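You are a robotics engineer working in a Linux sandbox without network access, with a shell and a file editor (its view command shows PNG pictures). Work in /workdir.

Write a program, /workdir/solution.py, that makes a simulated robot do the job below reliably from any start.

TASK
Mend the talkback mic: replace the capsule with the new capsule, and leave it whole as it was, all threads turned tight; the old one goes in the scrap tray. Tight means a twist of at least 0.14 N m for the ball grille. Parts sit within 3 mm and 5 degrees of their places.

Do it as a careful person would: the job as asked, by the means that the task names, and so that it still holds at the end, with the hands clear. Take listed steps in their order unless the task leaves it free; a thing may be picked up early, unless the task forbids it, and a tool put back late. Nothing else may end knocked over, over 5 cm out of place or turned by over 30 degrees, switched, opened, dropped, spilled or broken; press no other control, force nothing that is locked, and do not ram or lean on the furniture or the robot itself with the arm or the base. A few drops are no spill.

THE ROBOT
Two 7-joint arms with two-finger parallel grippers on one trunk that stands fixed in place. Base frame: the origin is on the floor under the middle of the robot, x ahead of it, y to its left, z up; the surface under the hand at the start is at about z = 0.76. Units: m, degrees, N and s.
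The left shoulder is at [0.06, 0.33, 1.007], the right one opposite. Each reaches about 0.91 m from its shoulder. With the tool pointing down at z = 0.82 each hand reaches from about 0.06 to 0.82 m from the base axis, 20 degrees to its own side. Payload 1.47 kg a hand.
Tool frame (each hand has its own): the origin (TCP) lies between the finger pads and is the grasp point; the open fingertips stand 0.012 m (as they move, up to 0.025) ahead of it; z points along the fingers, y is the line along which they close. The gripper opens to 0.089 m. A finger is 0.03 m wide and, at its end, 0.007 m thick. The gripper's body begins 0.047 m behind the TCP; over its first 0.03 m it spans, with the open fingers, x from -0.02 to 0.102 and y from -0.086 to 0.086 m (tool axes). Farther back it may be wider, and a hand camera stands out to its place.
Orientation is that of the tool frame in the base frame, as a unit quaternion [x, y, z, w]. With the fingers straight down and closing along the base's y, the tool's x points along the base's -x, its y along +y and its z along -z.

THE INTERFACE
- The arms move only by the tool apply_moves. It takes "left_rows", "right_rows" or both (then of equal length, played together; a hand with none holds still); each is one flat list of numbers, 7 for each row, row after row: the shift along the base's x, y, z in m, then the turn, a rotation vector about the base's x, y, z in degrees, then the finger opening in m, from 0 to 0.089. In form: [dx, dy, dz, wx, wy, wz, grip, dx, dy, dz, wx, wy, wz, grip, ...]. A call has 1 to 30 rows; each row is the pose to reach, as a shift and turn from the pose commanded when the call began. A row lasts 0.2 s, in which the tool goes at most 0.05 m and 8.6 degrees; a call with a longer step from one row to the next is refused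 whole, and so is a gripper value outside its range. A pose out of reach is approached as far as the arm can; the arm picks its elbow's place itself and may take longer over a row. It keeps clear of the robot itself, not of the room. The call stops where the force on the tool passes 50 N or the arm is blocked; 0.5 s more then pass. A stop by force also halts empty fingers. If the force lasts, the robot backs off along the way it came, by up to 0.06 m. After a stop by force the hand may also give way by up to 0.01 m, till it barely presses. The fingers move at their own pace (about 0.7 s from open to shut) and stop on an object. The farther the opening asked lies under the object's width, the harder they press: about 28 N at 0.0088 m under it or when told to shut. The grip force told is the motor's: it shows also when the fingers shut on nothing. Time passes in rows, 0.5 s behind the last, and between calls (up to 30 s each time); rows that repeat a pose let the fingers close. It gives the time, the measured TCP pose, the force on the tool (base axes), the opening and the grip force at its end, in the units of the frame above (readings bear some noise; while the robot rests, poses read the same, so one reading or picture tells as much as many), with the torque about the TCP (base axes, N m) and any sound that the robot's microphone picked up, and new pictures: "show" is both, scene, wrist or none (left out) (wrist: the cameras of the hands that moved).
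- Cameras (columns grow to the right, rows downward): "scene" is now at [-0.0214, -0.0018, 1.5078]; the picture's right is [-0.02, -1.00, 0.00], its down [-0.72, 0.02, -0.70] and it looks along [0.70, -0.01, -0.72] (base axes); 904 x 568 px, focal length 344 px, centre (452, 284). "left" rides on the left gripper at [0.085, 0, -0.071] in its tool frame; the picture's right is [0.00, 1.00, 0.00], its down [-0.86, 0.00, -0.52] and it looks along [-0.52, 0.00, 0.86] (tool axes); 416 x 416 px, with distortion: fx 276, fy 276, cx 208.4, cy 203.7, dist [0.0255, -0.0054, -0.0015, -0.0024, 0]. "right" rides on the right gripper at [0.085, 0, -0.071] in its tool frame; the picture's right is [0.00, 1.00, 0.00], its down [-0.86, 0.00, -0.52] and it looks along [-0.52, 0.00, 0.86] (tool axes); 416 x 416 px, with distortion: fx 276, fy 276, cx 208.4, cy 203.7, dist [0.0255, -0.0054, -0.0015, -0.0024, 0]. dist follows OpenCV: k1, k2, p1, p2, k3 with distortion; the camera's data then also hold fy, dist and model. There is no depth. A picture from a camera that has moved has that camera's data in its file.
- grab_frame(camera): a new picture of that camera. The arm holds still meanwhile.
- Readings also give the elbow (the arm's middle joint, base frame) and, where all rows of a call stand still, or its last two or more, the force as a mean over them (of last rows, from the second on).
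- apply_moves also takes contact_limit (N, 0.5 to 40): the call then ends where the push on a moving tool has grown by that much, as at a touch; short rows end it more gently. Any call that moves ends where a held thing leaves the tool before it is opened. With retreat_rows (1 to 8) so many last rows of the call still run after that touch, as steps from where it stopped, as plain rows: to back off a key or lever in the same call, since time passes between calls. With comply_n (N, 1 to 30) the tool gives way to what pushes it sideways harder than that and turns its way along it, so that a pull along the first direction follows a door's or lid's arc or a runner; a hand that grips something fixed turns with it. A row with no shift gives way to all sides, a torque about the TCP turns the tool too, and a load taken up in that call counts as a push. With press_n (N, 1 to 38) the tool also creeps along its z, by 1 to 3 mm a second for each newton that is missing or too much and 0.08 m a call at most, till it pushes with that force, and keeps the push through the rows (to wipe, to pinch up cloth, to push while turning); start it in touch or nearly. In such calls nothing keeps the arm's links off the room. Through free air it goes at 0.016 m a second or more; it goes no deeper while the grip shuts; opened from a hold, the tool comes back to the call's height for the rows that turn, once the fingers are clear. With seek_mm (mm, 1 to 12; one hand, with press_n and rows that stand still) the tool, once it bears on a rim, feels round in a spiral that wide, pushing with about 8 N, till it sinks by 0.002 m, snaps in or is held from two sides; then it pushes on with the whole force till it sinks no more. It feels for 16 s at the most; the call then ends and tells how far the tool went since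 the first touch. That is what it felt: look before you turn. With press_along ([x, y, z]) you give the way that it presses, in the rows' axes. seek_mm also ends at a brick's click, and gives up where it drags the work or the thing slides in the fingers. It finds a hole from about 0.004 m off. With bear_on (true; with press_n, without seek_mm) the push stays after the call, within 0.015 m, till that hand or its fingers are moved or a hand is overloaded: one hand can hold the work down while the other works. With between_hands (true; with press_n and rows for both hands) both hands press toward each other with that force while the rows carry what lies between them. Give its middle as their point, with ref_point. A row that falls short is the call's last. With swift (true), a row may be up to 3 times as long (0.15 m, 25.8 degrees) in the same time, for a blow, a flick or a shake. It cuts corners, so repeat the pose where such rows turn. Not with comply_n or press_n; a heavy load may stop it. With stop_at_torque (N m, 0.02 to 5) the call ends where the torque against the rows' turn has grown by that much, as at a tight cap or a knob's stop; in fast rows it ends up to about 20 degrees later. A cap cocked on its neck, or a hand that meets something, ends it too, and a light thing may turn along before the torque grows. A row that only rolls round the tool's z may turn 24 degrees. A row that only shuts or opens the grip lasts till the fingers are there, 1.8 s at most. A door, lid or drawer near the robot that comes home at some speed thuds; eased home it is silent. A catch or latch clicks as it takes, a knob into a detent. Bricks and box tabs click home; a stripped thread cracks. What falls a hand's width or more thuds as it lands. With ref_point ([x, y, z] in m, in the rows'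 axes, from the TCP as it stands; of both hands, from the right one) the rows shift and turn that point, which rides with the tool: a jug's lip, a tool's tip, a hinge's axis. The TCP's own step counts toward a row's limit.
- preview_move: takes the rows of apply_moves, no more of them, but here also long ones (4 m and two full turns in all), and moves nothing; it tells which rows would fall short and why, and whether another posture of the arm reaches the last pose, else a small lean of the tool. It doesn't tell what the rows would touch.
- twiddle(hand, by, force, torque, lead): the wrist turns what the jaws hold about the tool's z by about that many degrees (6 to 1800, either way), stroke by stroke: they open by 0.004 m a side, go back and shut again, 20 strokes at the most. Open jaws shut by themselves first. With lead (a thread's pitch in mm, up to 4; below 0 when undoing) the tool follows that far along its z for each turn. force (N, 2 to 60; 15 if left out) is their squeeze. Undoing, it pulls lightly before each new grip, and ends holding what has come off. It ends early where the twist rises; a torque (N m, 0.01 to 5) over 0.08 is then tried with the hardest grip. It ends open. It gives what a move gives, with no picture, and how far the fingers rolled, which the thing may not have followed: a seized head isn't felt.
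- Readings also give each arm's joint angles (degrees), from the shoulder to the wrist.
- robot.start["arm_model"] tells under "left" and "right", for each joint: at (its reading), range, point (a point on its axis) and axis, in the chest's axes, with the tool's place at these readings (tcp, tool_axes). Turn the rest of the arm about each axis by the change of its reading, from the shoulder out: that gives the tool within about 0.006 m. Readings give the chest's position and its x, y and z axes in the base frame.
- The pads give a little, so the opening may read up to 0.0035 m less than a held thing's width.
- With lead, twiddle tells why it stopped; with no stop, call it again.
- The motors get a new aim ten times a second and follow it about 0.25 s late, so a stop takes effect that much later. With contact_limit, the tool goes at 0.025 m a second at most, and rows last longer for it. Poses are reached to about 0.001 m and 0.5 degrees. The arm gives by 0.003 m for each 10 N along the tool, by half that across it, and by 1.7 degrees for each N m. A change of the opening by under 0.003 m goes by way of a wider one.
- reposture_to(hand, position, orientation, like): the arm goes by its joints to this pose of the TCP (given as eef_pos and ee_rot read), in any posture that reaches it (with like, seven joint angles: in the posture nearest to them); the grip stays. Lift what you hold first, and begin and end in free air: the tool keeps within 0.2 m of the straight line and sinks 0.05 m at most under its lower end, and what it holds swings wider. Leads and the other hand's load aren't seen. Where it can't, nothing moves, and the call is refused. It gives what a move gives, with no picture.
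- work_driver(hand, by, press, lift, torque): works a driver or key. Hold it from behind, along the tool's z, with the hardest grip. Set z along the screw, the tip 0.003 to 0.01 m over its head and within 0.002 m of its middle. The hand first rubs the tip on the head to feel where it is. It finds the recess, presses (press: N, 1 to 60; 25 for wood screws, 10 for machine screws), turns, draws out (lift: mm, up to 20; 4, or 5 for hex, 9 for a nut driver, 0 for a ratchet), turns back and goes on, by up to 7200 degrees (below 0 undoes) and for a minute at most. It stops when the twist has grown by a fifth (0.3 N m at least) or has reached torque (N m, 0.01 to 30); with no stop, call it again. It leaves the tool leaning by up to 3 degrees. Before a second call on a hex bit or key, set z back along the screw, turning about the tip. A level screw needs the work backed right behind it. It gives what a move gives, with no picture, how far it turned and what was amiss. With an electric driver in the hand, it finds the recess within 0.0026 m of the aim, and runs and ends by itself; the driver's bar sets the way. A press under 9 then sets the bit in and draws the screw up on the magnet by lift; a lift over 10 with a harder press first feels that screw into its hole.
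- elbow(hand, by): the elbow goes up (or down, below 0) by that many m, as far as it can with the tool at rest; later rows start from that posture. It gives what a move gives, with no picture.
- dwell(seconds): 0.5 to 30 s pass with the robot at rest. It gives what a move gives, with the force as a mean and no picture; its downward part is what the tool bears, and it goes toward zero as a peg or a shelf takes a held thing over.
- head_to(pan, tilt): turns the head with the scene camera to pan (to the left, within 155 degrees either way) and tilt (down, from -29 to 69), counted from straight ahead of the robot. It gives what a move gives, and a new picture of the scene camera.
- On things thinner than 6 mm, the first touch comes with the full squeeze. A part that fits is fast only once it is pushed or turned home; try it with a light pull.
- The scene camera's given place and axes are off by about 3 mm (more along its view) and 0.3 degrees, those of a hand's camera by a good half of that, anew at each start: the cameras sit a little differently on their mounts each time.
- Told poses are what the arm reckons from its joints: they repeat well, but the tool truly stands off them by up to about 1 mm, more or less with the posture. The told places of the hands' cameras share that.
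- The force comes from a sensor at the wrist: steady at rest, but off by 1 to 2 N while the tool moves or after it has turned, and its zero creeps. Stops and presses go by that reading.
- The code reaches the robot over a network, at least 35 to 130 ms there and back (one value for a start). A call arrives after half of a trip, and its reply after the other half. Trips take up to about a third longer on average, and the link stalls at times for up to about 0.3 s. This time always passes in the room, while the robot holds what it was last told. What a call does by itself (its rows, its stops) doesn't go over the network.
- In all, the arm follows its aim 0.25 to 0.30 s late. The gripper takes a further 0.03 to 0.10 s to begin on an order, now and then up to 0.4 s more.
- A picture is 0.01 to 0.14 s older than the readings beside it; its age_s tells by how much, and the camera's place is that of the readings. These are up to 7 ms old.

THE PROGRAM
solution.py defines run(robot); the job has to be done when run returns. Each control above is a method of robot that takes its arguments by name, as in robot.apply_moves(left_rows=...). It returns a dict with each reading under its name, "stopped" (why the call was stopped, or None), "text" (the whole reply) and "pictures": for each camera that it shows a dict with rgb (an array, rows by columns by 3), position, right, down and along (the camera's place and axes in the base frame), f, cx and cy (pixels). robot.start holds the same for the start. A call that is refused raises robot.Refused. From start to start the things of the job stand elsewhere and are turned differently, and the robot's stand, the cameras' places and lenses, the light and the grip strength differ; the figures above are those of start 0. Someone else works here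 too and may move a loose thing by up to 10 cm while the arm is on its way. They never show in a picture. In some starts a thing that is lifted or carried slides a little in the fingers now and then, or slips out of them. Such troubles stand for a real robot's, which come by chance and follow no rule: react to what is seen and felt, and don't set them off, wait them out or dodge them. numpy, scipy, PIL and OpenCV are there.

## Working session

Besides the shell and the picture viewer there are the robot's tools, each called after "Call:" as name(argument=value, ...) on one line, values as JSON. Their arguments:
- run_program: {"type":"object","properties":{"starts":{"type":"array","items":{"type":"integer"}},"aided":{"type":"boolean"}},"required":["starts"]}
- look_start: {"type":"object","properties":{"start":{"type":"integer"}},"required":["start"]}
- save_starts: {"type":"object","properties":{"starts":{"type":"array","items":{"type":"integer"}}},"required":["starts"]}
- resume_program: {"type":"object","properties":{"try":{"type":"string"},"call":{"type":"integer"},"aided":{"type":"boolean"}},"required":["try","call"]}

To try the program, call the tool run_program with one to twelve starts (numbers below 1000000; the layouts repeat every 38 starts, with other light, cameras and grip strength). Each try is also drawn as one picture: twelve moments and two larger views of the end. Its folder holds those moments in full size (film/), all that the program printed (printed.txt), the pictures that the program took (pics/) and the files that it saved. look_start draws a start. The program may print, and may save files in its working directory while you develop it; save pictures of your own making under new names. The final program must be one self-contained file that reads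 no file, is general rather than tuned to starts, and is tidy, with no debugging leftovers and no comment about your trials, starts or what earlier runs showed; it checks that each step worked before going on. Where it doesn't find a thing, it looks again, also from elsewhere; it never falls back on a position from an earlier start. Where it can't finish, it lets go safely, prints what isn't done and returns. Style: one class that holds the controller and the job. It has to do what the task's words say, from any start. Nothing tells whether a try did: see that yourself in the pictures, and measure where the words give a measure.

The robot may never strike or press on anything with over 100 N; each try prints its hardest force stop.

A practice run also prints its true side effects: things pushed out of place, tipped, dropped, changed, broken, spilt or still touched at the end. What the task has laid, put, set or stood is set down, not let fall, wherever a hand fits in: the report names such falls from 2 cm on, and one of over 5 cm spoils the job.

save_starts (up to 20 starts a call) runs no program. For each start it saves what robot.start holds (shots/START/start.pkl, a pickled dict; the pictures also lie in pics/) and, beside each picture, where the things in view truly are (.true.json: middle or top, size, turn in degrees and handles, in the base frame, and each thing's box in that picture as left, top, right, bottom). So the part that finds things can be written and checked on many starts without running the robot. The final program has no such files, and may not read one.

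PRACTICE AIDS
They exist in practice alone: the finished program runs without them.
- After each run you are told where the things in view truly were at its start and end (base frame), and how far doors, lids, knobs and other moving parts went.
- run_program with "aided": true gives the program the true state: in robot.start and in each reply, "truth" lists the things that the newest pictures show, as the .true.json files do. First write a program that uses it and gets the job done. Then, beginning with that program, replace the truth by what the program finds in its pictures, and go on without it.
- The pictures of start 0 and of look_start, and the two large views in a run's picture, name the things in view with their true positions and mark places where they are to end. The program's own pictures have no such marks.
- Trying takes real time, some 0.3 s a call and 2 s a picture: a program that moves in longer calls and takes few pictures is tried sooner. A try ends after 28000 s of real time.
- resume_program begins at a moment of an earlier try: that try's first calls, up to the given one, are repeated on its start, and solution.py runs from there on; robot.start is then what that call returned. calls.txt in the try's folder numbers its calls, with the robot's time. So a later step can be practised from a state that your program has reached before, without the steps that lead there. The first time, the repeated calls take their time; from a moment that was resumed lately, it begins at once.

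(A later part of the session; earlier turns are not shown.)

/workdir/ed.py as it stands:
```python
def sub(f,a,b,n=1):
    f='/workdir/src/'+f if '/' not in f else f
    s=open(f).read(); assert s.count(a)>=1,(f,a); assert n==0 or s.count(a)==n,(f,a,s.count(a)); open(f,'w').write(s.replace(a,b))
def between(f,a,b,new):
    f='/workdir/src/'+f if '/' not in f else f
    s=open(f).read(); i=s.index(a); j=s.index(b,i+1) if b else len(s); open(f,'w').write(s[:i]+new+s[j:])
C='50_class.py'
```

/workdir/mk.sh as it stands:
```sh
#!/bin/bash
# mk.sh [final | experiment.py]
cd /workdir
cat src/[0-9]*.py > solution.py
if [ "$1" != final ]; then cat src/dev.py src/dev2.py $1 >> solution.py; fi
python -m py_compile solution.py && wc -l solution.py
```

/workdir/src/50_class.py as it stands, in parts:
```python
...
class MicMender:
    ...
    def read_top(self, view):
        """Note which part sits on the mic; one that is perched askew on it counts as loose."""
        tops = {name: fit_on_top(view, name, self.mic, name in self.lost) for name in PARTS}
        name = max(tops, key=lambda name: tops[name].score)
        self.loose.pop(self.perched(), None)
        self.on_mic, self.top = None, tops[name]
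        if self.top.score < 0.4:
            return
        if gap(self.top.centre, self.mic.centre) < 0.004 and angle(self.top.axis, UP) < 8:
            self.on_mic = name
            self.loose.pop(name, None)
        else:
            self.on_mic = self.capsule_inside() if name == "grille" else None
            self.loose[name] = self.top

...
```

```bash
cd /workdir && cat src/35_find.py src/40_grips.py src/dev.py src/dev2.py; cat sm.py lv.sh
```

```text
# ---------------------------------------------------------------- finding things

def thing_at(centre, axis=UP, score=0.0):
    return SimpleNamespace(centre=np.array(centre, float), axis=np.array(axis, float), score=score, edges=0)


def ranked(things):
    return sorted(things, key=lambda thing: -thing.score)


def best_of(things):
    return ranked(things)[0]


def disc(centre, radius):
    """The cells of the bench's grid round a point."""
    return np.linalg.norm(GRID[..., :2] - centre[:2], axis=-1) < radius


def bench_round(wood, point):
    """The cells of the bench: the hull of the stretch of wood round a point on it."""
    labels = cv2.connectedComponents(cv2.erode(np.uint8(wood), np.ones((3, 3))))[1]
    top = np.uint8(labels == 1 + np.bincount(labels[disc(point, 0.2)], minlength=2)[1:].argmax())
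    return cv2.fillConvexPoly(top, cv2.convexHull(cv2.findNonZero(top)), 1) > 0


def floor_under(point):
    """Height of what bears a loose part at a point: the bench, or the top of the mic's neck."""
    return BENCH + NECK_TOP * (point[2] > BENCH + 0.08)


def resting_poses(shape, tilts):
    """(height over the floor, axis) of a thing that rests at one of these tilts."""
    radii, heights = shape.profile.T
    return [((radii * np.sin(tilt) - heights * np.cos(tilt)).max(),
             np.cos(tilt) * UP + np.sin(tilt) * heading(yaw))
            for tilt in np.radians(tilts) for yaw in np.linspace(0, 360, int(1 + 11.5 * np.sin(tilt)), False)]


def match(view, shape, thing, slack=0.0):
    """How well the colours suit the thing (0 to 1), at the best shift across the view up to slack."""
    middle, cell = thing.centre + shape.middle * thing.axis, shape.radius / 14
    across = frame_round(unit(middle - view.eye))
    margin = int(slack / cell)
    ticks = cell * np.arange(-18 - margin, 19 + margin)
    patch = middle + ticks[:, None, None] * across[:, 0] + ticks[:, None] * across[:, 1]
    own, inner = frame_round(thing.axis), patch[margin:margin + 37, margin:margin + 37].reshape(-1, 3)
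    depth, segment = cast(shape, (view.eye - thing.centre) @ own, unit(inner - view.eye) @ own)
    inside = np.isfinite(depth).reshape(37, 37)
    drawn = np.where(inside, np.array(shape.materials)[segment].reshape(37, 37), "")
    near, far = (cv2.dilate(np.uint8(inside), np.ones((k, k))) for k in (3, 7))
    pixels = project(view, patch)
    clear = sample(view.clear, pixels)

    def suits(material, region):
        seen, good = (cv2.matchTemplate(clear * weight, np.float32(region), cv2.TM_CCORR)
                      for weight in (1, sample(view.materials[material], pixels)))
        return good / np.maximum(seen, 1), np.maximum(seen, 0)

    known = sorted(set(shape.materials) & set(view.materials))
    shares, seen = np.swapaxes([suits(m, drawn == m) for m in known], 0, 1)
    weights = np.sqrt(seen) / np.maximum(np.sqrt(seen).sum(axis=0), 1e-3)
    score = np.exp((weights * np.log(np.maximum(0.1 + 0.9 * shares, 0.1))).sum(axis=0))
    score *= 0.4 + 0.6 * suits("ground", far - near)[0]
    score *= between(suits(shape.colour, inside)[1] / max(inside.sum(), 1), 0.3, 0.6)
    i, j = np.unravel_index(score.argmax(), score.shape)
    return float(score[i, j]), cell * (across[:, 0] * (i - margin) + across[:, 1] * (j - margin))


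def drawn_edges(view, shape, centre, own):
    """Points of the thing's outline in its own axes, their pixels, and the normals there."""
    points, beside = (surface(shape, places) for places in outline(shape, (view.eye - centre) @ own))
    pixels = project(view, centre + points @ own.T)
    return points, pixels, unit(project(view, centre + beside @ own.T) - pixels)[:, ::-1] * [1, -1]


def edge_support(view, shape, centre, own):
    """The share of the outline on which the picture has an edge that runs the same way."""
    _, pixels, normals = drawn_edges(view, shape, centre, own)
    along = normals[:, ::-1] * [1, -1]

    def change(step):
        return np.max([np.linalg.norm(sample(view.contrast, pixels + k * normals + step)
                                      - sample(view.contrast, pixels + k * normals - step), axis=1)
                       for k in (-0.5, 0.5)], axis=0)

    across, clear = change(normals), sample(view.clear, pixels)
    support = between(across, 0.02, 0.05) * between(across / (change(along) + 1e-3), 1.2, 2.5)
    return (support * clear).sum() / max(clear.sum(), 1)


def fit(views, shape, thing, shifts, tilts, axes=np.eye(3), mount=None, reach=0.004):
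    """Fit the thing's outline to the edges in the views, and score the result.

    shifts (m) and tilts (degrees) are the likely errors of its pose along and about the axes.
    If a camera mount is given, that is fitted too and the result holds it.
    """
    def posed(x):
        if mount is not None:
            for view in views:
                remount(view, mount + x[6:] * MOUNT_ERROR)
        return (thing.centre + axes @ (x[:3] * shifts),
                turn(axes @ (x[3:6] * tilts)) @ frame_round(thing.axis))

    def misses(x):
        centre, own = posed(x)
        return np.concatenate([((project(view, centre + points @ own.T) - edges) * normals).sum(axis=1)
                               for view, (points, edges, normals) in zip(views, found)])

    x = np.zeros(6 if mount is None else 12)
    for narrowing in (1, 0.7, 0.5, 0.3, 0.2, 0):
        centre, own = posed(x)
        found, weights, widths = [], [], []
        for view in views:
            points, pixels, normals = drawn_edges(view, shape, centre, own)
            width = 2 + narrowing * reach * view.focal[0] / np.linalg.norm(centre - view.eye)
            offsets, strength = find_edges(view, pixels, normals, round(width))
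            keep = (sample(view.clear, pixels) > 0.99) & (strength > 0.025)
            found.append((points[keep], (pixels + offsets[:, None] * normals)[keep], normals[keep]))
            weights += [min(1, 40 / max(keep.sum(), 1)) / 0.5 ** 2] * keep.sum()
            widths += [width / 4] * keep.sum()
        if len(weights) < 12:
            return thing_at(thing.centre, thing.axis)
        miss = misses(x)
        slopes = np.column_stack([misses(x + 0.01 * e) - miss for e in np.eye(len(x))]) / 0.01
        step = np.zeros_like(x)
        for _ in range(4):
            weighted = slopes.T * (weights / (1 + ((miss + slopes @ step) / widths) ** 2))
            step = -np.linalg.solve(weighted @ slopes + np.eye(len(x)), weighted @ miss + x)
        x += step
    centre, own = posed(x)
    result = thing_at(centre, own[:, 2])
    result.edges = np.mean([edge_support(view, shape, centre, own) for view in views])
    result.colours = np.mean([match(view, shape, result)[0] for view in views])
    result.score = result.edges * result.colours
    if mount is not None:
        result.mount = mount + x[6:] * MOUNT_ERROR
    return result


def fit_resting(views, shape, thing):
    """Fit a thing that stands, lies or leans on the bench, in the tray or in the holder."""
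    if not shape.leaning:
        return fit(views, shape, thing, [0.01, 0.01, 0.0003], [0, 0, 0])
    if min(abs(angle(thing.axis, UP) - tilt) for tilt in shape.steady) < 5:
        return fit(views, shape, thing, [0.01, 0.01, 0.002], [1, 1, 20])
    thing = fit(views, shape, thing, [0.01, 0.01, 0.003], [12, 12, 20])
    thing.score *= 0.9
    return thing


def seeds(view, shape, around, within):
    """Points near the floor, round a place, where the picture has a patch of the thing's colour."""
    cell = shape.radius / 6
    ticks = np.arange(-within - 10 * cell, within + 10 * cell, cell)
    level = floor_under(around) + (min(shape.radius, 0.026) if shape.leaning else 0.01)
    grid = np.stack(np.broadcast_arrays(around[0] + ticks[:, None], around[1] + ticks, level), axis=-1)
    share = sample(view.materials[shape.colour] * view.clear, project(view, grid))
    blobs = cv2.GaussianBlur(share, (0, 0), 3) - cv2.GaussianBlur(share, (0, 0), 7)
    peaks = (blobs == cv2.dilate(blobs, np.ones((7, 7)))) & (blobs > 0.04)
    peaks &= np.hypot(ticks[:, None], ticks) < within
    return grid[peaks][np.argsort(-blobs[peaks])][:12]


def guesses_at(view, shape, seed, tilts):
    """The three resting poses near a point that suit the colours best."""
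    guesses = [thing_at(at_height(seed, floor_under(seed) + height), axis)
               for height, axis in resting_poses(shape, tilts)]
    for slack, kept in ((0.8, 6), (0.25, 3)):
        for thing in guesses:
            thing.score, shift = match(view, shape, thing, slack * shape.radius)
            sight = thing.centre + shape.middle * thing.axis + shift - view.eye
            thing.centre += shift - sight * shift[2] / sight[2]
        guesses = ranked(guesses)[:kept]
    return guesses


def spot(view, shape, around, within):
    """The likeliest poses of a thing at rest near a point, best first."""
    places, found = [around, *seeds(view, shape, around, within)], []
    for tilts in filter(None, (shape.steady, shape.leaning)):
        groups = sorted((guesses_at(view, shape, place, tilts) for place in places),
                        key=lambda group: -group[0].score)[:4]
        found += [fit_resting([view], shape, thing) for group in groups for thing in group if thing.score > 0.35]
        if any(thing.score > 0.62 for thing in found):
            break
        places = [group[0].centre for group in groups]
    return ranked(found)


def crossing(views, things):
    """The first thing, moved along its line of sight to where the second view sees the second."""
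    first, second = (thing.centre - view.eye for view, thing in zip(views, things))
    lengths = np.linalg.lstsq(np.column_stack([first, -second]), views[1].eye - views[0].eye, rcond=None)[0]
    return thing_at(views[0].eye + np.clip(lengths[0], 0.8, 1.05) * first, things[0].axis)


def pin_down(views, shape, sightings):
    """The pose that suits all the views best, starting from what each of them suggests."""
    guesses = [thing for things in sightings for thing in things[:3]]
    if len(views) > 1 and all(sightings):
        guesses.append(crossing(views, [things[0] for things in sightings]))
    best = best_of(fit_resting(views, shape, guess) for guess in guesses)
    if best.score > 0.62:
        return best
    return best_of([best] + [fit_resting(views, shape, thing_at(best.centre, axis))
                             for _, axis in resting_poses(shape, shape.steady + shape.leaning)])


def fit_held(view, shape, before, r):
    """Fit a part that may have slid between the fingers since it was last seen."""
    guesses = [thing_at(before.centre + slide * way, before.axis)
               for way in ([r[:, 2], -UP] if r[2, 2] > -0.95 else [r[:, 2]])
               for slide in np.arange(-0.004, 0.025, 0.004)]
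    return best_of(fit([view], shape, guess, [0.0015, 0.0005, 0.003], [0.5, 4, 0.5], r) for guess in guesses)


def spot_tray(view):
    """The red tray's middle and the bearing of its long side, if the view shows all of it."""
    red = cv2.morphologyEx(np.uint8(view.materials["red"] > 0.5), cv2.MORPH_CLOSE, np.ones((3, 3)))
    whole = cv2.erode(view.clear, np.ones((3, 3)), borderValue=0)
    best = None
    for contour in cv2.findContours(red, cv2.RETR_EXTERNAL, cv2.CHAIN_APPROX_NONE)[0]:
        pixels = contour[:, 0].astype(float)
        if len(pixels) < 60 or sample(whole, pixels).min() < 0.5:
            continue
        rim = np.float32(on_level(view, pixels, BENCH + TRAY[2] / 2)[:, :2] * 1000)
        middle, sides, yaw = cv2.minAreaRect(rim)
        squareness = cv2.contourArea(cv2.convexHull(rim)) / max(sides[0] * sides[1], 1)
        score = squareness - abs(np.sort(sides)[::-1] - TRAY[:2] * 1000 - 8).sum() / 300
        if score > 0.72 and (best is None or score > best.score):
            best = thing_at([middle[0] / 1000, middle[1] / 1000, BENCH],
                            heading(yaw + 90 * (sides[1] > sides[0])), score)
    return best


def fit_on_top(view, name, mic, anyhow):
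    """Fit a part on top of the mic: in or over its seat, or, if anyhow, also perched in any way."""
    guesses = [thing_at(mic.centre + (SEAT[name] + proud) * UP) for proud in (0, 0.004, 0.008)]
    seated = best_of(fit([view], PARTS[name], guess, [0.001, 0.001, 0.003], [2, 2, 0]) for guess in guesses)
    perched = spot(view, PARTS[name], guesses[0].centre, 0.02) if anyhow and seated.score < 0.62 else []
    return best_of([seated] + [thing for thing in perched if gap(thing.centre, mic.centre) < 0.02])


def tray_coordinates(tray, points):
    """Distances of points from the tray's middle, along its long and its short side."""
    return abs((points - tray.centre) @ np.column_stack([tray.axis, np.cross(UP, tray.axis)]))


def area_not_red(view, tray):
    """The area (m^2) of the largest patch inside the tray that isn't the tray's own red."""
    ticks = np.arange(-0.07, 0.07, 0.001)
    level = tray.centre + np.stack(np.broadcast_arrays(ticks[:, None], ticks, TRAY[2]), axis=-1)
    inside = (tray_coordinates(tray, level) < TRAY[:2] / 2 - 0.006).all(axis=-1)
    other = np.maximum(view.materials["grey"], view.materials["wood"]) * view.clear
    patches = np.uint8(inside & (sample(other, project(view, level)) > 0.5))
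    patches = cv2.morphologyEx(patches, cv2.MORPH_OPEN, np.ones((3, 3)))
    return cv2.connectedComponentsWithStats(patches)[2][1:, cv2.CC_STAT_AREA].max(initial=0) * 1e-6


# ---------------------------------------------------------------- grips

GRIP_WIDTH = {"grille": 0.052, "old": 0.026, "new": 0.026}


def grip_turns(name, thing):
    """(cost, tool axes) of grips with level jaws: across the part's axis, or on a capsule's ends."""
    grips = []
    for yaw, lean in product(bearing(thing.axis) + np.arange(0, 360, 15), (-26, -14, 0, 12, 24, 36, 48)):
        r = hand_down(yaw, lean, yaw)
        _, askew, along = thing.axis @ r
        if abs(askew) < 0.45:
            upturned = name == "grille" and along > -0.3
            grips.append((abs(lean) / 25 + 5 * abs(askew) + 4 * upturned, r))
        elif abs(askew) > 0.98 and name != "grille":
            grips.append((abs(lean) / 25 + 2, r))
    return grips


def grip_pose(name, thing, r):
    """Tool pose with the axes r that grips a part, leaving a capsule's foot free where r allows."""
    if name == "grille":
        return thing.centre - 0.005 * r[:, 2], r
    _, sideways, along = thing.axis @ r
    tips = thing.centre + 0.011 * r[:, 2]
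    if along < 0.1 and abs(sideways) < 0.5:
        across = r[:, 2] - along * thing.axis
        tips = thing.centre + (0.015 * np.linalg.norm(across) - 0.0035) * thing.axis + 0.0105 * across
    p = tips - fingertip(0) * r[:, 2]
    corners = p + np.vstack([fill_box(box, 1) for box in finger_boxes(GRIP_WIDTH[name])]) @ r.T
    return p + max(0, BENCH + 0.0025 - corners[:, 2].min()) * UP, r


def in_tool(pose, thing):
    return thing_at((thing.centre - pose[0]) @ pose[1], thing.axis @ pose[1])


def in_room(pose, thing):
    return thing_at(pose[0] + pose[1] @ thing.centre, pose[1] @ thing.axis)


def holding_pose(held, aim, r):
    """Tool pose with axes near r that brings the held part to the aim's centre and axis."""
    r = turn(swing(r @ held.axis, aim.axis)) @ r
    return aim.centre - r @ held.centre, r


def part_points(shape, thing):
    places = np.array(list(product(range(len(shape.profile)), np.arange(16) * np.pi / 8)))
    return thing.centre + surface(shape, places) @ frame_round(thing.axis).T


# ---- development harness
import pickle as _pickle, time as _time
class Spy:
    def __init__(s, robot, quiet=False):
        s.r=robot; s.start=robot.start; s.Refused=robot.Refused; s.log=[]; s.n=0; s.last=robot.start; s.tag=''; s.truth={}; s.lines=[]
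        s.note(robot.start)
    def note(s,r):
        for t in r.get('truth',[]) or []:
            if 'centre' in t: s.truth[t['name']]=t
    def __getattr__(s,name):
        f=getattr(s.r,name)
        def call(**kw):
            r=f(**kw); s.n+=1; s.note(r)
            if 'right_eef_pos' in r: s.last=r
            state={k:v for k,v in s.last.items() if k not in('pictures','truth','arm_model')}
            for c,p in (r.get('pictures') or {}).items():
                q={k:v for k,v in p.items() if k!='rgb'}; q['png']=cv2.imencode('.png',p['rgb'])[1]
                s.log.append(dict(n=s.n,camera=c,pic=q,truth=r.get('truth'),state=state,tag=s.tag))
            if name not in('grab_frame','preview_move'):
                h=kw.get('hand') or ('left' if 'left_rows' in kw and 'right_rows' not in kw else 'right'); l=s.last
                ex=[x[:110] for x in r['text'].split('\n') if not x.startswith(('left','right','chest','head','t:','truth','picture'))]
                k={a:(len(b)//7 if a.endswith('_rows') and not a.startswith('retreat') else b) for a,b in kw.items()}
                s.lines.append(f"#{s.n} {name} {k} t={l['t']} p={l[h+'_eef_pos']} F={l.get(h+'_mean force',l[h+'_wrist_force'])} T={l[h+'_torque']} w={l[h+'_width']} g={l[h+'_gripper_force']} J={[round(x) for x in l[h+'_joint angles']]} {ex or ''}")
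            elif name=='grab_frame':
                s.lines.append(f"#{s.n} pic {len(s.log)-1} {kw['camera']} {s.tag} "+' '.join(f"{t['name']}:{t['centre']}/{t['yaw']}/{t['tilt']}" for t in (r.get('truth') or []) if 'centre' in t and t['name'] in('ball grille','talkback microphone','capsule','new capsule')))
            return r
        return call
    def say(s,*a):
        s.lines.append('   '+' '.join(str(np.round(x,4)) if isinstance(x,(np.ndarray,float)) else str(x) for x in a))
    def close(s):
        _pickle.dump(s.log,open('log.pkl','wb')); open('log.txt','w').write('\n'.join(s.lines)+'\n')

import functools as _ft, traceback as _tb
_NAME={'grille':'ball grille','old':'capsule','new':'new capsule','mic':'talkback microphone'}
def _d(t):
    return 'None' if t is None else f"c={np.round(t.centre,4).tolist()} a={np.round(t.axis,2).tolist()}"+(f" s={t.score:.2f} e={t.edges:.2f}" if t.score else '')
def _wrap(name):
    f=getattr(MicMender,name)
    @_ft.wraps(f)
    def g(self,*a,**k):
        old=self.robot.tag; self.robot.tag=old if name=='look' else name+(':'+a[0] if a and isinstance(a[0],str) else '')
        if name not in('read_mic','look_again','look','check_mic'): self.robot.say('>>',self.robot.tag)
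        try: r=f(self,*a,**k)
        except Mishap as m:
            if not hasattr(m,'said'): m.said=1; self.robot.say('!! MISHAP',m,'in',name)
            raise
        finally: self.robot.tag=old
        if name=='read_mic': self.robot.say('mic',r,_d(self.mic),self.on_mic,_d(getattr(self,'top',None)))
        if name=='check_mic': self.robot.say('check_mic',_d(self.mic))
        if name=='push_home': self.robot.say('pushed',self.snapped,self.proud())
        if name in('locate','look_again'): self.robot.say(name,_d(r))
        if name=='look' and self.held: self.robot.say('held',self.held.seen,_d(self.held),'room',_d(in_room(self.tool(),self.held)))
        if name=='survey': self.robot.say('mount',self.mounts['right']*[1000,1000,1000,1,1,1],_d(self.mic),'new',_d(self.loose.get('new')))
        if name=='old_capsule_is_in_tray': self.robot.say('in tray',r)
        return r
    setattr(MicMender,name,g)
for _n in 'survey read_mic check_mic inspect_mic find_tray locate look_again look pick put_down reach_round_top take_grille_off pull_old_capsule old_capsule_is_in_tray fetch_old_capsule fit_new_capsule reseat_new_capsule line_up push_home put_grille_on screw_grille_tight clear_hands next_step fetch turn_grille_over clear_top'.split():
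    if hasattr(MicMender,_n): _wrap(_n)
def run(robot):
    robot=Spy(robot); m=MicMender(robot); t0=_time.process_time()
    try: (experiment(m) if 'experiment' in globals() else m.mend())
    except Exception: robot.say(_tb.format_exc()); raise
    finally:
        robot.say('cpu',_time.process_time()-t0); robot.close(); _pickle.dump({k:v for k,v in vars(m).items() if k not in('robot','now')},open('state.pkl','wb'))
import sys,glob,re
# one line per run: setbacks and last true places
for r in sorted(glob.glob(f'runs/{sys.argv[1]}_start*'),key=lambda r:int(r.split('start')[1])):
    L=open(r+'/log.txt').read().split('\n'); ev=[]
    for i,l in enumerate(L):
        if '!! MISHAP' in l: ev.append(f"{i+1}:"+l.split('MISHAP ')[1].replace('the ',''))
        if '** DROP' in l: ev.append(f"{i+1}:DROP")
        if 'Traceback' in l: ev.append(f"{i+1}:CRASH")
        if '>> turn_grille' in l: ev.append(f"{i+1}:flip")
    print(r[5:],len(L),L[-2].strip(),'|','; '.join(ev))
#!/bin/bash
# lv.sh run from to : compact log
sed -n "${2:-1},${3:-10000}p" /workdir/runs/$1/log.txt | sed -e "s/apply_moves {'right_rows': \([0-9]*\)/R\1/; s/apply_moves {'left_rows': \([0-9]*\)/L\1/; s/talkback microphone/mic/; s/ball grille/gr/; s/new capsule:/new:/; s/ g=[0-9.]* J=/ J=/; s/stopped in row \([0-9]*\) (right hand): the force on the tool changed.*/touch \1/; s/, /,/g; s/  */ /g" | cut -c1-${4:-210}
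```

```bash
cd /workdir && python - <<'E'
from ed import *
sub(C,"        if self.top.score < 0.4:\n","        if self.top.score < 0.45:\n")
E
./mk.sh inj.py
```

```text
1600 solution.py
```

Call:
run_program(starts=[25,36,28,19,22,1,3,6,11,14,30,33], aided=true)

```text
start 25: the program ran to its end; ended at 394 s after 135 calls; force stops 0; side effects: capsule old was dropped, not set down; picture: runs/024_start25/film.png
truly, at the start (base frame, m): new capsule middle [0.553, -0.13, 0.775], turned -98.0 degrees; ball grille middle [0.635, -0.18, 0.874], turned -90.0 degrees; scrap tray top [0.625, 0.045, 0.764], turned -88.0 degrees; talkback microphone middle [0.635, -0.18, 0.808], turned -90.0 degrees; scrap tray middle [0.625, 0.045, 0.772], turned -88.0 degrees; capsule holder middle [0.625, -0.065, 0.766], turned -90.0 degrees
truly, at the end (base frame, m): new capsule middle [0.635, -0.18, 0.863], turned -107.0 degrees; ball grille middle [0.635, -0.18, 0.874], turned 96.0 degrees; capsule middle [0.622, 0.044, 0.779], turned -58.0 degrees; scrap tray top [0.625, 0.045, 0.764], turned -88.0 degrees
truly, parts that move: left spring contact slides from 0 (shut) to 5 (open) mm: -0 at the start, -0 to -0 on the way, -0 at the end; heat knob turns from 0 (shut) to 270 (open) degrees: 0 at the start, 0 to 0 on the way, 0 at the end; soldering station switch turns from -12 (shut) to 12 (open) degrees: -12 at the start, -12 to -12 on the way, -12 at the end; tool drawer slides from 0 (shut) to 320 (open) mm: 0 at the start, 0 to 0 on the way, 0 at the end
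test drop: old False 18
Setback: the old capsule slipped out of the fingers.
The mic is mended.

start 36: the program ran to its end; ended at 451 s after 174 calls; force stops 0; side effects: none; picture: runs/024_start36/film.png
truly, at the start (base frame, m): new capsule middle [0.5, -0.105, 0.775], turned -116.0 degrees; ball grille middle [0.585, -0.23, 0.874], turned -90.0 degrees; scrap tray top [0.575, -0.005, 0.764], turned -88.0 degrees; scrap tray middle [0.575, -0.005, 0.772], turned -88.0 degrees; capsule holder middle [0.575, -0.115, 0.766], turned -90.0 degrees; talkback microphone middle [0.585, -0.23, 0.808], turned -90.0 degrees; pliers middle [0.624, 0.225, 0.768], turned -62.0 degrees; tool drawer middle [0.43, -0.015, 0.623], slid to 0.0 (shut 0.0, open 0.32); open pedal shell middle [0.74, 0.045, 0.778], turned -114.0 degrees
truly, at the end (base frame, m): new capsule middle [0.585, -0.23, 0.863], turned -134.0 degrees; ball grille middle [0.585, -0.23, 0.874], turned -83.0 degrees; capsule middle [0.574, -0.006, 0.779], turned -69.0 degrees; scrap tray top [0.576, -0.005, 0.764], turned -88.0 degrees
truly, parts that move: tool drawer slides from 0 (shut) to 320 (open) mm: 0 at the start, 0 to 0 on the way, 0 at the end; left spring contact slides from 0 (shut) to 5 (open) mm: -0 at the start, -0 to -0 on the way, -0 at the end; heat knob turns from 0 (shut) to 270 (open) degrees: 0 at the start, 0 to 0 on the way, 0 at the end; soldering station switch turns from -12 (shut) to 12 (open) degrees: -12 at the start, -12 to -12 on the way, -12 at the end; lead drawer slides from 0 (shut) to 320 (open) mm: 0 at the start, 0 to 0 on the way, 0 at the end
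test drop: new False 11
Setback: the new capsule slipped out of the fingers.
The mic is mended.

start 28: the program ran to its end; ended at 417 s after 157 calls; force stops 1, the hardest at 50 N; side effects: none; picture: runs/024_start28/film.png
truly, at the start (base frame, m): new capsule middle [0.691, -0.069, 0.775], turned 179.0 degrees; ball grille middle [0.635, -0.18, 0.874], turned -90.0 degrees; scrap tray top [0.625, 0.045, 0.764], turned -88.0 degrees; talkback microphone middle [0.635, -0.18, 0.808], turned -90.0 degrees; scrap tray middle [0.625, 0.045, 0.772], turned -88.0 degrees; capsule holder middle [0.625, -0.065, 0.766], turned -90.0 degrees
truly, at the end (base frame, m): new capsule middle [0.634, -0.181, 0.863], turned 162.0 degrees; ball grille middle [0.634, -0.181, 0.874], turned 94.0 degrees; capsule middle [0.623, 0.045, 0.779], turned -68.0 degrees; scrap tray top [0.625, 0.045, 0.764], turned -88.0 degrees
truly, parts that move: heat knob turns from 0 (shut) to 270 (open) degrees: 0 at the start, 0 to 0 on the way, 0 at the end; soldering station switch turns from -12 (shut) to 12 (open) degrees: -12 at the start, -12 to -12 on the way, -12 at the end; left spring contact slides from 0 (shut) to 5 (open) mm: -0 at the start, -0 to -0 on the way, -0 at the end; tool drawer slides from 0 (shut) to 320 (open) mm: 0 at the start, 0 to 0 on the way, 0 at the end
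test drop: grille True 3
Setback: the ball grille slipped out of the fingers.
The mic is mended.

start 19: the program ran to its end; ended at 492 s after 187 calls; force stops 0; side effects: none; picture: runs/024_start19/film.png
truly, at the start (base frame, m): new capsule middle [0.698, -0.037, 0.775], turned -117.0 degrees; ball grille middle [0.635, -0.13, 0.874], turned -90.0 degrees; scrap tray top [0.625, 0.095, 0.764], turned -88.0 degrees; scrap tray middle [0.625, 0.095, 0.772], turned -88.0 degrees; capsule holder middle [0.625, -0.015, 0.766], turned -90.0 degrees; pliers middle [0.674, 0.326, 0.768], turned -62.0 degrees; talkback microphone middle [0.635, -0.13, 0.808], turned -90.0 degrees; open pedal shell middle [0.79, 0.145, 0.778], turned -114.0 degrees; tool drawer middle [0.48, 0.085, 0.623], slid to 0.0 (shut 0.0, open 0.32)
truly, at the end (base frame, m): new capsule middle [0.635, -0.131, 0.863], turned -124.0 degrees; ball grille middle [0.635, -0.131, 0.874], turned 41.0 degrees; capsule middle [0.622, 0.095, 0.779], turned -72.0 degrees; scrap tray top [0.625, 0.095, 0.764], turned -88.0 degrees
truly, parts that move: tool drawer slides from 0 (shut) to 320 (open) mm: 0 at the start, 0 to 0 on the way, 0 at the end; heat knob turns from 0 (shut) to 270 (open) degrees: 0 at the start, 0 to 0 on the way, 0 at the end; soldering station switch turns from -12 (shut) to 12 (open) degrees: -12 at the start, -12 to -12 on the way, -12 at the end; left spring contact slides from 0 (shut) to 5 (open) mm: -0 at the start, -0 to -0 on the way, -0 at the end; lead drawer slides from 0 (shut) to 320 (open) mm: 0 at the start, 0 to 0 on the way, 0 at the end; right spring contact slides from 0 (shut) to 5 (open) mm: -0 at the start, -0 to -0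 on the way, -0 at the end; film cupboard door turns from 0 (shut) to 100 (open) degrees: 0 at the start, 0 to 0 on the way, 0 at the end
test drop: grille True 12
Setback: the ball grille slipped out of the fingers.
The mic is mended.

start 22: the program ran to its end; ended at 459 s after 163 calls; force stops 0; side effects: none; picture: runs/024_start22/film.png
truly, at the start (base frame, m): new capsule middle [0.504, -0.051, 0.775], turned 26.0 degrees; ball grille middle [0.585, -0.18, 0.874], turned -90.0 degrees; scrap tray top [0.575, 0.045, 0.764], turned -88.0 degrees; talkback microphone middle [0.585, -0.18, 0.808], turned -90.0 degrees; capsule holder middle [0.575, -0.065, 0.766], turned -90.0 degrees; scrap tray middle [0.575, 0.045, 0.772], turned -88.0 degrees
truly, at the end (base frame, m): ball grille middle [0.585, -0.18, 0.874], turned 88.0 degrees; capsule middle [0.573, 0.043, 0.779], turned -69.0 degrees; scrap tray top [0.575, 0.045, 0.764], turned -88.0 degrees
truly, parts that move: heat knob turns from 0 (shut) to 270 (open) degrees: 0 at the start, 0 to 0 on the way, 0 at the end; left spring contact slides from 0 (shut) to 5 (open) mm: -0 at the start, -0 to -0 on the way, -0 at the end; soldering station switch turns from -12 (shut) to 12 (open) degrees: -12 at the start, -12 to -12 on the way, -12 at the end; tool drawer slides from 0 (shut) to 320 (open) mm: 0 at the start, 0 to 0 on the way, 0 at the end; lead drawer slides from 0 (shut) to 320 (open) mm: 0 at the start, 0 to 0 on the way, 0 at the end
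test drop: grille False 7
Setback: the ball grille slipped out of the fingers.
The mic is mended.

start 1: the program ran to its end; ended at 396 s after 136 calls; force stops 0; side effects: none; picture: runs/024_start1/film.png
truly, at the start (base frame, m): new capsule middle [0.602, 0.083, 0.778], turned -104.0 degrees; ball grille middle [0.585, -0.03, 0.874], turned -90.0 degrees; scrap tray top [0.575, 0.195, 0.764], turned -88.0 degrees; scrap tray middle [0.575, 0.195, 0.772], turned -88.0 degrees; talkback microphone middle [0.585, -0.03, 0.808], turned -90.0 degrees
truly, at the end (base frame, m): new capsule middle [0.585, -0.031, 0.863], turned -108.0 degrees; ball grille middle [0.585, -0.031, 0.874], turned 86.0 degrees; capsule middle [0.576, 0.196, 0.779], turned -75.0 degrees; scrap tray top [0.575, 0.195, 0.764], turned -88.0 degrees
truly, parts that move: left spring contact slides from 0 (shut) to 5 (open) mm: -0 at the start, -0 to -0 on the way, -0 at the end; heat knob turns from 0 (shut) to 270 (open) degrees: 0 at the start, 0 to 0 on the way, 0 at the end; soldering station switch turns from -12 (shut) to 12 (open) degrees: -12 at the start, -12 to -12 on the way, -12 at the end; tool drawer slides from 0 (shut) to 320 (open) mm: 0 at the start, 0 to 0 on the way, 0 at the end
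test drop: grille True 12
Setback: the ball grille slipped out of the fingers.
The mic is mended.

start 3: the program ran to its end; ended at 365 s after 184 calls; force stops 0; side effects: none; picture: runs/024_start3/film.png
truly, at the start (base frame, m): new capsule middle [0.696, -0.123, 0.775], turned 35.0 degrees; ball grille middle [0.585, -0.08, 0.874], turned -90.0 degrees; scrap tray top [0.575, 0.145, 0.764], turned -88.0 degrees; talkback microphone middle [0.585, -0.08, 0.808], turned -90.0 degrees; scrap tray middle [0.575, 0.145, 0.772], turned -88.0 degrees; capsule holder middle [0.575, 0.035, 0.766], turned -90.0 degrees
truly, at the end (base frame, m): new capsule middle [0.696, -0.123, 0.775], turned 35.0 degrees; ball grille middle [0.588, -0.082, 0.877], turned -120.0 degrees; scrap tray top [0.575, 0.145, 0.764], turned -88.0 degrees
truly, parts that move: left spring contact slides from 0 (shut) to 5 (open) mm: -0 at the start, -0 to -0 on the way, -0 at the end; heat knob turns from 0 (shut) to 270 (open) degrees: 0 at the start, 0 to 0 on the way, 0 at the end; soldering station switch turns from -12 (shut) to 12 (open) degrees: -12 at the start, -12 to -12 on the way, -12 at the end
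test drop: grille False 3
Setback: the ball grille slipped out of the fingers.
Setback: the grille doesn't come loose.
Setback: the grille doesn't come loose.
Setback: the grille doesn't come loose.
Setback: the grille doesn't come loose.
Setback: the grille doesn't come loose.
Not done: the new capsule isn't fast in the mic; the ball grille isn't screwed tight over it; the old capsule isn't in the scrap tray.

start 6: the program ran to its end; ended at 385 s after 132 calls; force stops 0; side effects: none; picture: runs/024_start6/film.png
truly, at the start (base frame, m): new capsule middle [0.698, 0.065, 0.775], turned -127.0 degrees; ball grille middle [0.585, -0.03, 0.874], turned -90.0 degrees; scrap tray top [0.575, 0.195, 0.764], turned -88.0 degrees; scrap tray middle [0.575, 0.195, 0.772], turned -88.0 degrees; capsule holder middle [0.575, 0.085, 0.766], turned -90.0 degrees; talkback microphone middle [0.585, -0.03, 0.808], turned -90.0 degrees; open pedal shell middle [0.74, 0.245, 0.778], turned -114.0 degrees; tool drawer middle [0.43, 0.185, 0.623], slid to 0.0 (shut 0.0, open 0.32); pliers middle [0.624, 0.425, 0.768], turned -62.0 degrees; pedal circuit board middle [0.765, 0.1, 0.77], turned -86.0 degrees
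truly, at the end (base frame, m): new capsule middle [0.585, -0.031, 0.863], turned -129.0 degrees; ball grille middle [0.585, -0.031, 0.874], turned 88.0 degrees; capsule middle [0.577, 0.196, 0.779], turned -75.0 degrees; scrap tray top [0.575, 0.195, 0.764], turned -88.0 degrees
truly, parts that move: tool drawer slides from 0 (shut) to 320 (open) mm: 0 at the start, 0 to 0 on the way, 0 at the end; left spring contact slides from 0 (shut) to 5 (open) mm: -0 at the start, -0 to -0 on the way, -0 at the end; heat knob turns from 0 (shut) to 270 (open) degrees: 0 at the start, 0 to 0 on the way, 0 at the end; soldering station switch turns from -12 (shut) to 12 (open) degrees: -12 at the start, -12 to -12 on the way, -12 at the end; right spring contact slides from 0 (shut) to 5 (open) mm: -0 at the start, -0 to -0 on the way, -0 at the end; lead drawer slides from 0 (shut) to 320 (open) mm: 0 at the start, 0 to 0 on the way, 0 at the end
test drop: grille True 14
The mic is mended.

start 11: the program ran to its end; ended at 423 s after 159 calls; force stops 0; side effects: none; picture: runs/024_start11/film.png
truly, at the start (base frame, m): new capsule middle [0.783, -0.112, 0.775], turned 43.0 degrees; ball grille middle [0.685, -0.23, 0.874], turned -90.0 degrees; scrap tray top [0.675, -0.005, 0.764], turned -88.0 degrees; talkback microphone middle [0.685, -0.23, 0.808], turned -90.0 degrees; capsule holder middle [0.675, -0.115, 0.766], turned -90.0 degrees
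truly, at the end (base frame, m): new capsule middle [0.383, -0.181, 0.773], turned 154.0 degrees; ball grille middle [0.651, -0.365, 0.786], turned -109.0 degrees; capsule middle [0.673, -0.005, 0.779], turned -71.0 degrees; scrap tray top [0.675, -0.005, 0.764], turned -88.0 degrees
truly, parts that move: left spring contact slides from 0 (shut) to 5 (open) mm: -0 at the start, -0 to -0 on the way, -0 at the end; heat knob turns from 0 (shut) to 270 (open) degrees: 0 at the start, 0 to 0 on the way, 0 at the end; soldering station switch turns from -12 (shut) to 12 (open) degrees: -12 at the start, -12 to -12 on the way, -12 at the end; lead drawer slides from 0 (shut) to 320 (open) mm: 0 at the start, 0 to 0 on the way, 0 at the end; tool drawer slides from 0 (shut) to 320 (open) mm: 0 at the start, 0 to 0 on the way, 0 at the end
test drop: new False 11
Setback: the new capsule slipped out of the fingers.
Setback: the new capsule has moved.
Setback: the new capsule has moved.
Setback: the new capsule has moved.
Setback: the new capsule has moved.
Setback: the new capsule has moved.
Not done: the new capsule isn't fast in the mic; the ball grille isn't screwed tight over it.

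start 14: the program ran to its end; ended at 403 s after 136 calls; force stops 0; side effects: none; picture: runs/024_start14/film.png
truly, at the start (base frame, m): new capsule middle [0.616, -0.004, 0.775], turned 12.0 degrees; ball grille middle [0.685, -0.13, 0.874], turned -90.0 degrees; scrap tray top [0.675, 0.095, 0.764], turned -88.0 degrees; talkback microphone middle [0.685, -0.13, 0.808], turned -90.0 degrees; capsule holder middle [0.675, -0.015, 0.766], turned -90.0 degrees; scrap tray middle [0.675, 0.095, 0.772], turned -88.0 degrees
truly, at the end (base frame, m): new capsule middle [0.685, -0.131, 0.863], turned -7.0 degrees; ball grille middle [0.685, -0.131, 0.874], turned -77.0 degrees; capsule middle [0.677, 0.096, 0.779], turned -72.0 degrees; scrap tray top [0.676, 0.095, 0.764], turned -88.0 degrees
truly, parts that move: left spring contact slides from 0 (shut) to 5 (open) mm: -0 at the start, -0 to -0 on the way, -0 at the end; heat knob turns from 0 (shut) to 270 (open) degrees: 0 at the start, 0 to 0 on the way, 0 at the end; soldering station switch turns from -12 (shut) to 12 (open) degrees: -12 at the start, -12 to -12 on the way, -12 at the end; right spring contact slides from 0 (shut) to 5 (open) mm: -0 at the start, -0 to -0 on the way, -0 at the end; tool drawer slides from 0 (shut) to 320 (open) mm: 0 at the start, 0 to 0 on the way, 0 at the end
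test drop: grille True 13
Setback: the ball grille slipped out of the fingers.
The mic is mended.

start 30: the program ran to its end; ended at 519 s after 181 calls; force stops 0; side effects: none; picture: runs/024_start30/film.png
truly, at the start (base frame, m): new capsule middle [0.609, -0.079, 0.775], turned -59.0 degrees; ball grille middle [0.685, -0.18, 0.874], turned -90.0 degrees; scrap tray top [0.675, 0.045, 0.764], turned -88.0 degrees; scrap tray middle [0.675, 0.045, 0.772], turned -88.0 degrees; capsule holder middle [0.675, -0.065, 0.766], turned -90.0 degrees; talkback microphone middle [0.685, -0.18, 0.808], turned -90.0 degrees; pliers middle [0.724, 0.275, 0.768], turned -62.0 degrees; tool drawer middle [0.53, 0.035, 0.623], slid to 0.0 (shut 0.0, open 0.32)
truly, at the end (base frame, m): new capsule middle [0.685, -0.18, 0.863], turned 17.0 degrees; ball grille middle [0.685, -0.18, 0.874], turned -90.0 degrees; capsule middle [0.677, 0.046, 0.779], turned -70.0 degrees; scrap tray top [0.676, 0.045, 0.764], turned -88.0 degrees
truly, parts that move: tool drawer slides from 0 (shut) to 320 (open) mm: 0 at the start, 0 to 0 on the way, 0 at the end; heat knob turns from 0 (shut) to 270 (open) degrees: 0 at the start, 0 to 0 on the way, 0 at the end; left spring contact slides from 0 (shut) to 5 (open) mm: -0 at the start, -0 to -0 on the way, -0 at the end; soldering station switch turns from -12 (shut) to 12 (open) degrees: -12 at the start, -12 to -12 on the way, -12 at the end
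test drop: new False 7
Setback: the new capsule slipped out of the fingers.
The mic is mended.

start 33: the program ran to its end; ended at 585 s after 231 calls; force stops 0; side effects: none; picture: runs/024_start33/film.png
truly, at the start (base frame, m): new capsule middle [0.657, 0.021, 0.775], turned -131.0 degrees; ball grille middle [0.585, -0.08, 0.874], turned -90.0 degrees; scrap tray top [0.575, 0.145, 0.764], turned -88.0 degrees; talkback microphone middle [0.585, -0.08, 0.808], turned -90.0 degrees; scrap tray middle [0.575, 0.145, 0.772], turned -88.0 degrees; capsule holder middle [0.575, 0.035, 0.766], turned -90.0 degrees
truly, at the end (base frame, m): new capsule middle [0.585, -0.079, 0.863], turned -136.0 degrees; ball grille middle [0.585, -0.079, 0.874], turned 105.0 degrees; capsule middle [0.565, 0.138, 0.777], turned 88.0 degrees; scrap tray top [0.576, 0.146, 0.764], turned -88.0 degrees
truly, parts that move: left spring contact slides from 0 (shut) to 5 (open) mm: -0 at the start, -0 to -0 on the way, -0 at the end; heat knob turns from 0 (shut) to 270 (open) degrees: 0 at the start, 0 to 0 on the way, 0 at the end; soldering station switch turns from -12 (shut) to 12 (open) degrees: -12 at the start, -12 to -12 on the way, -12 at the end; lead drawer slides from 0 (shut) to 320 (open) mm: 0 at the start, 0 to 0 on the way, 0 at the end; tool drawer slides from 0 (shut) to 320 (open) mm: 0 at the start, 0 to 0 on the way, 0 at the end
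test drop: old False 11
Setback: the old capsule slipped out of the fingers.
Setback: the fingers met something on the way to the old capsule.
Setback: the fingers met something on the way to the old capsule.
Setback: the fingers met something on the way to the old capsule.
The mic is mended.
```

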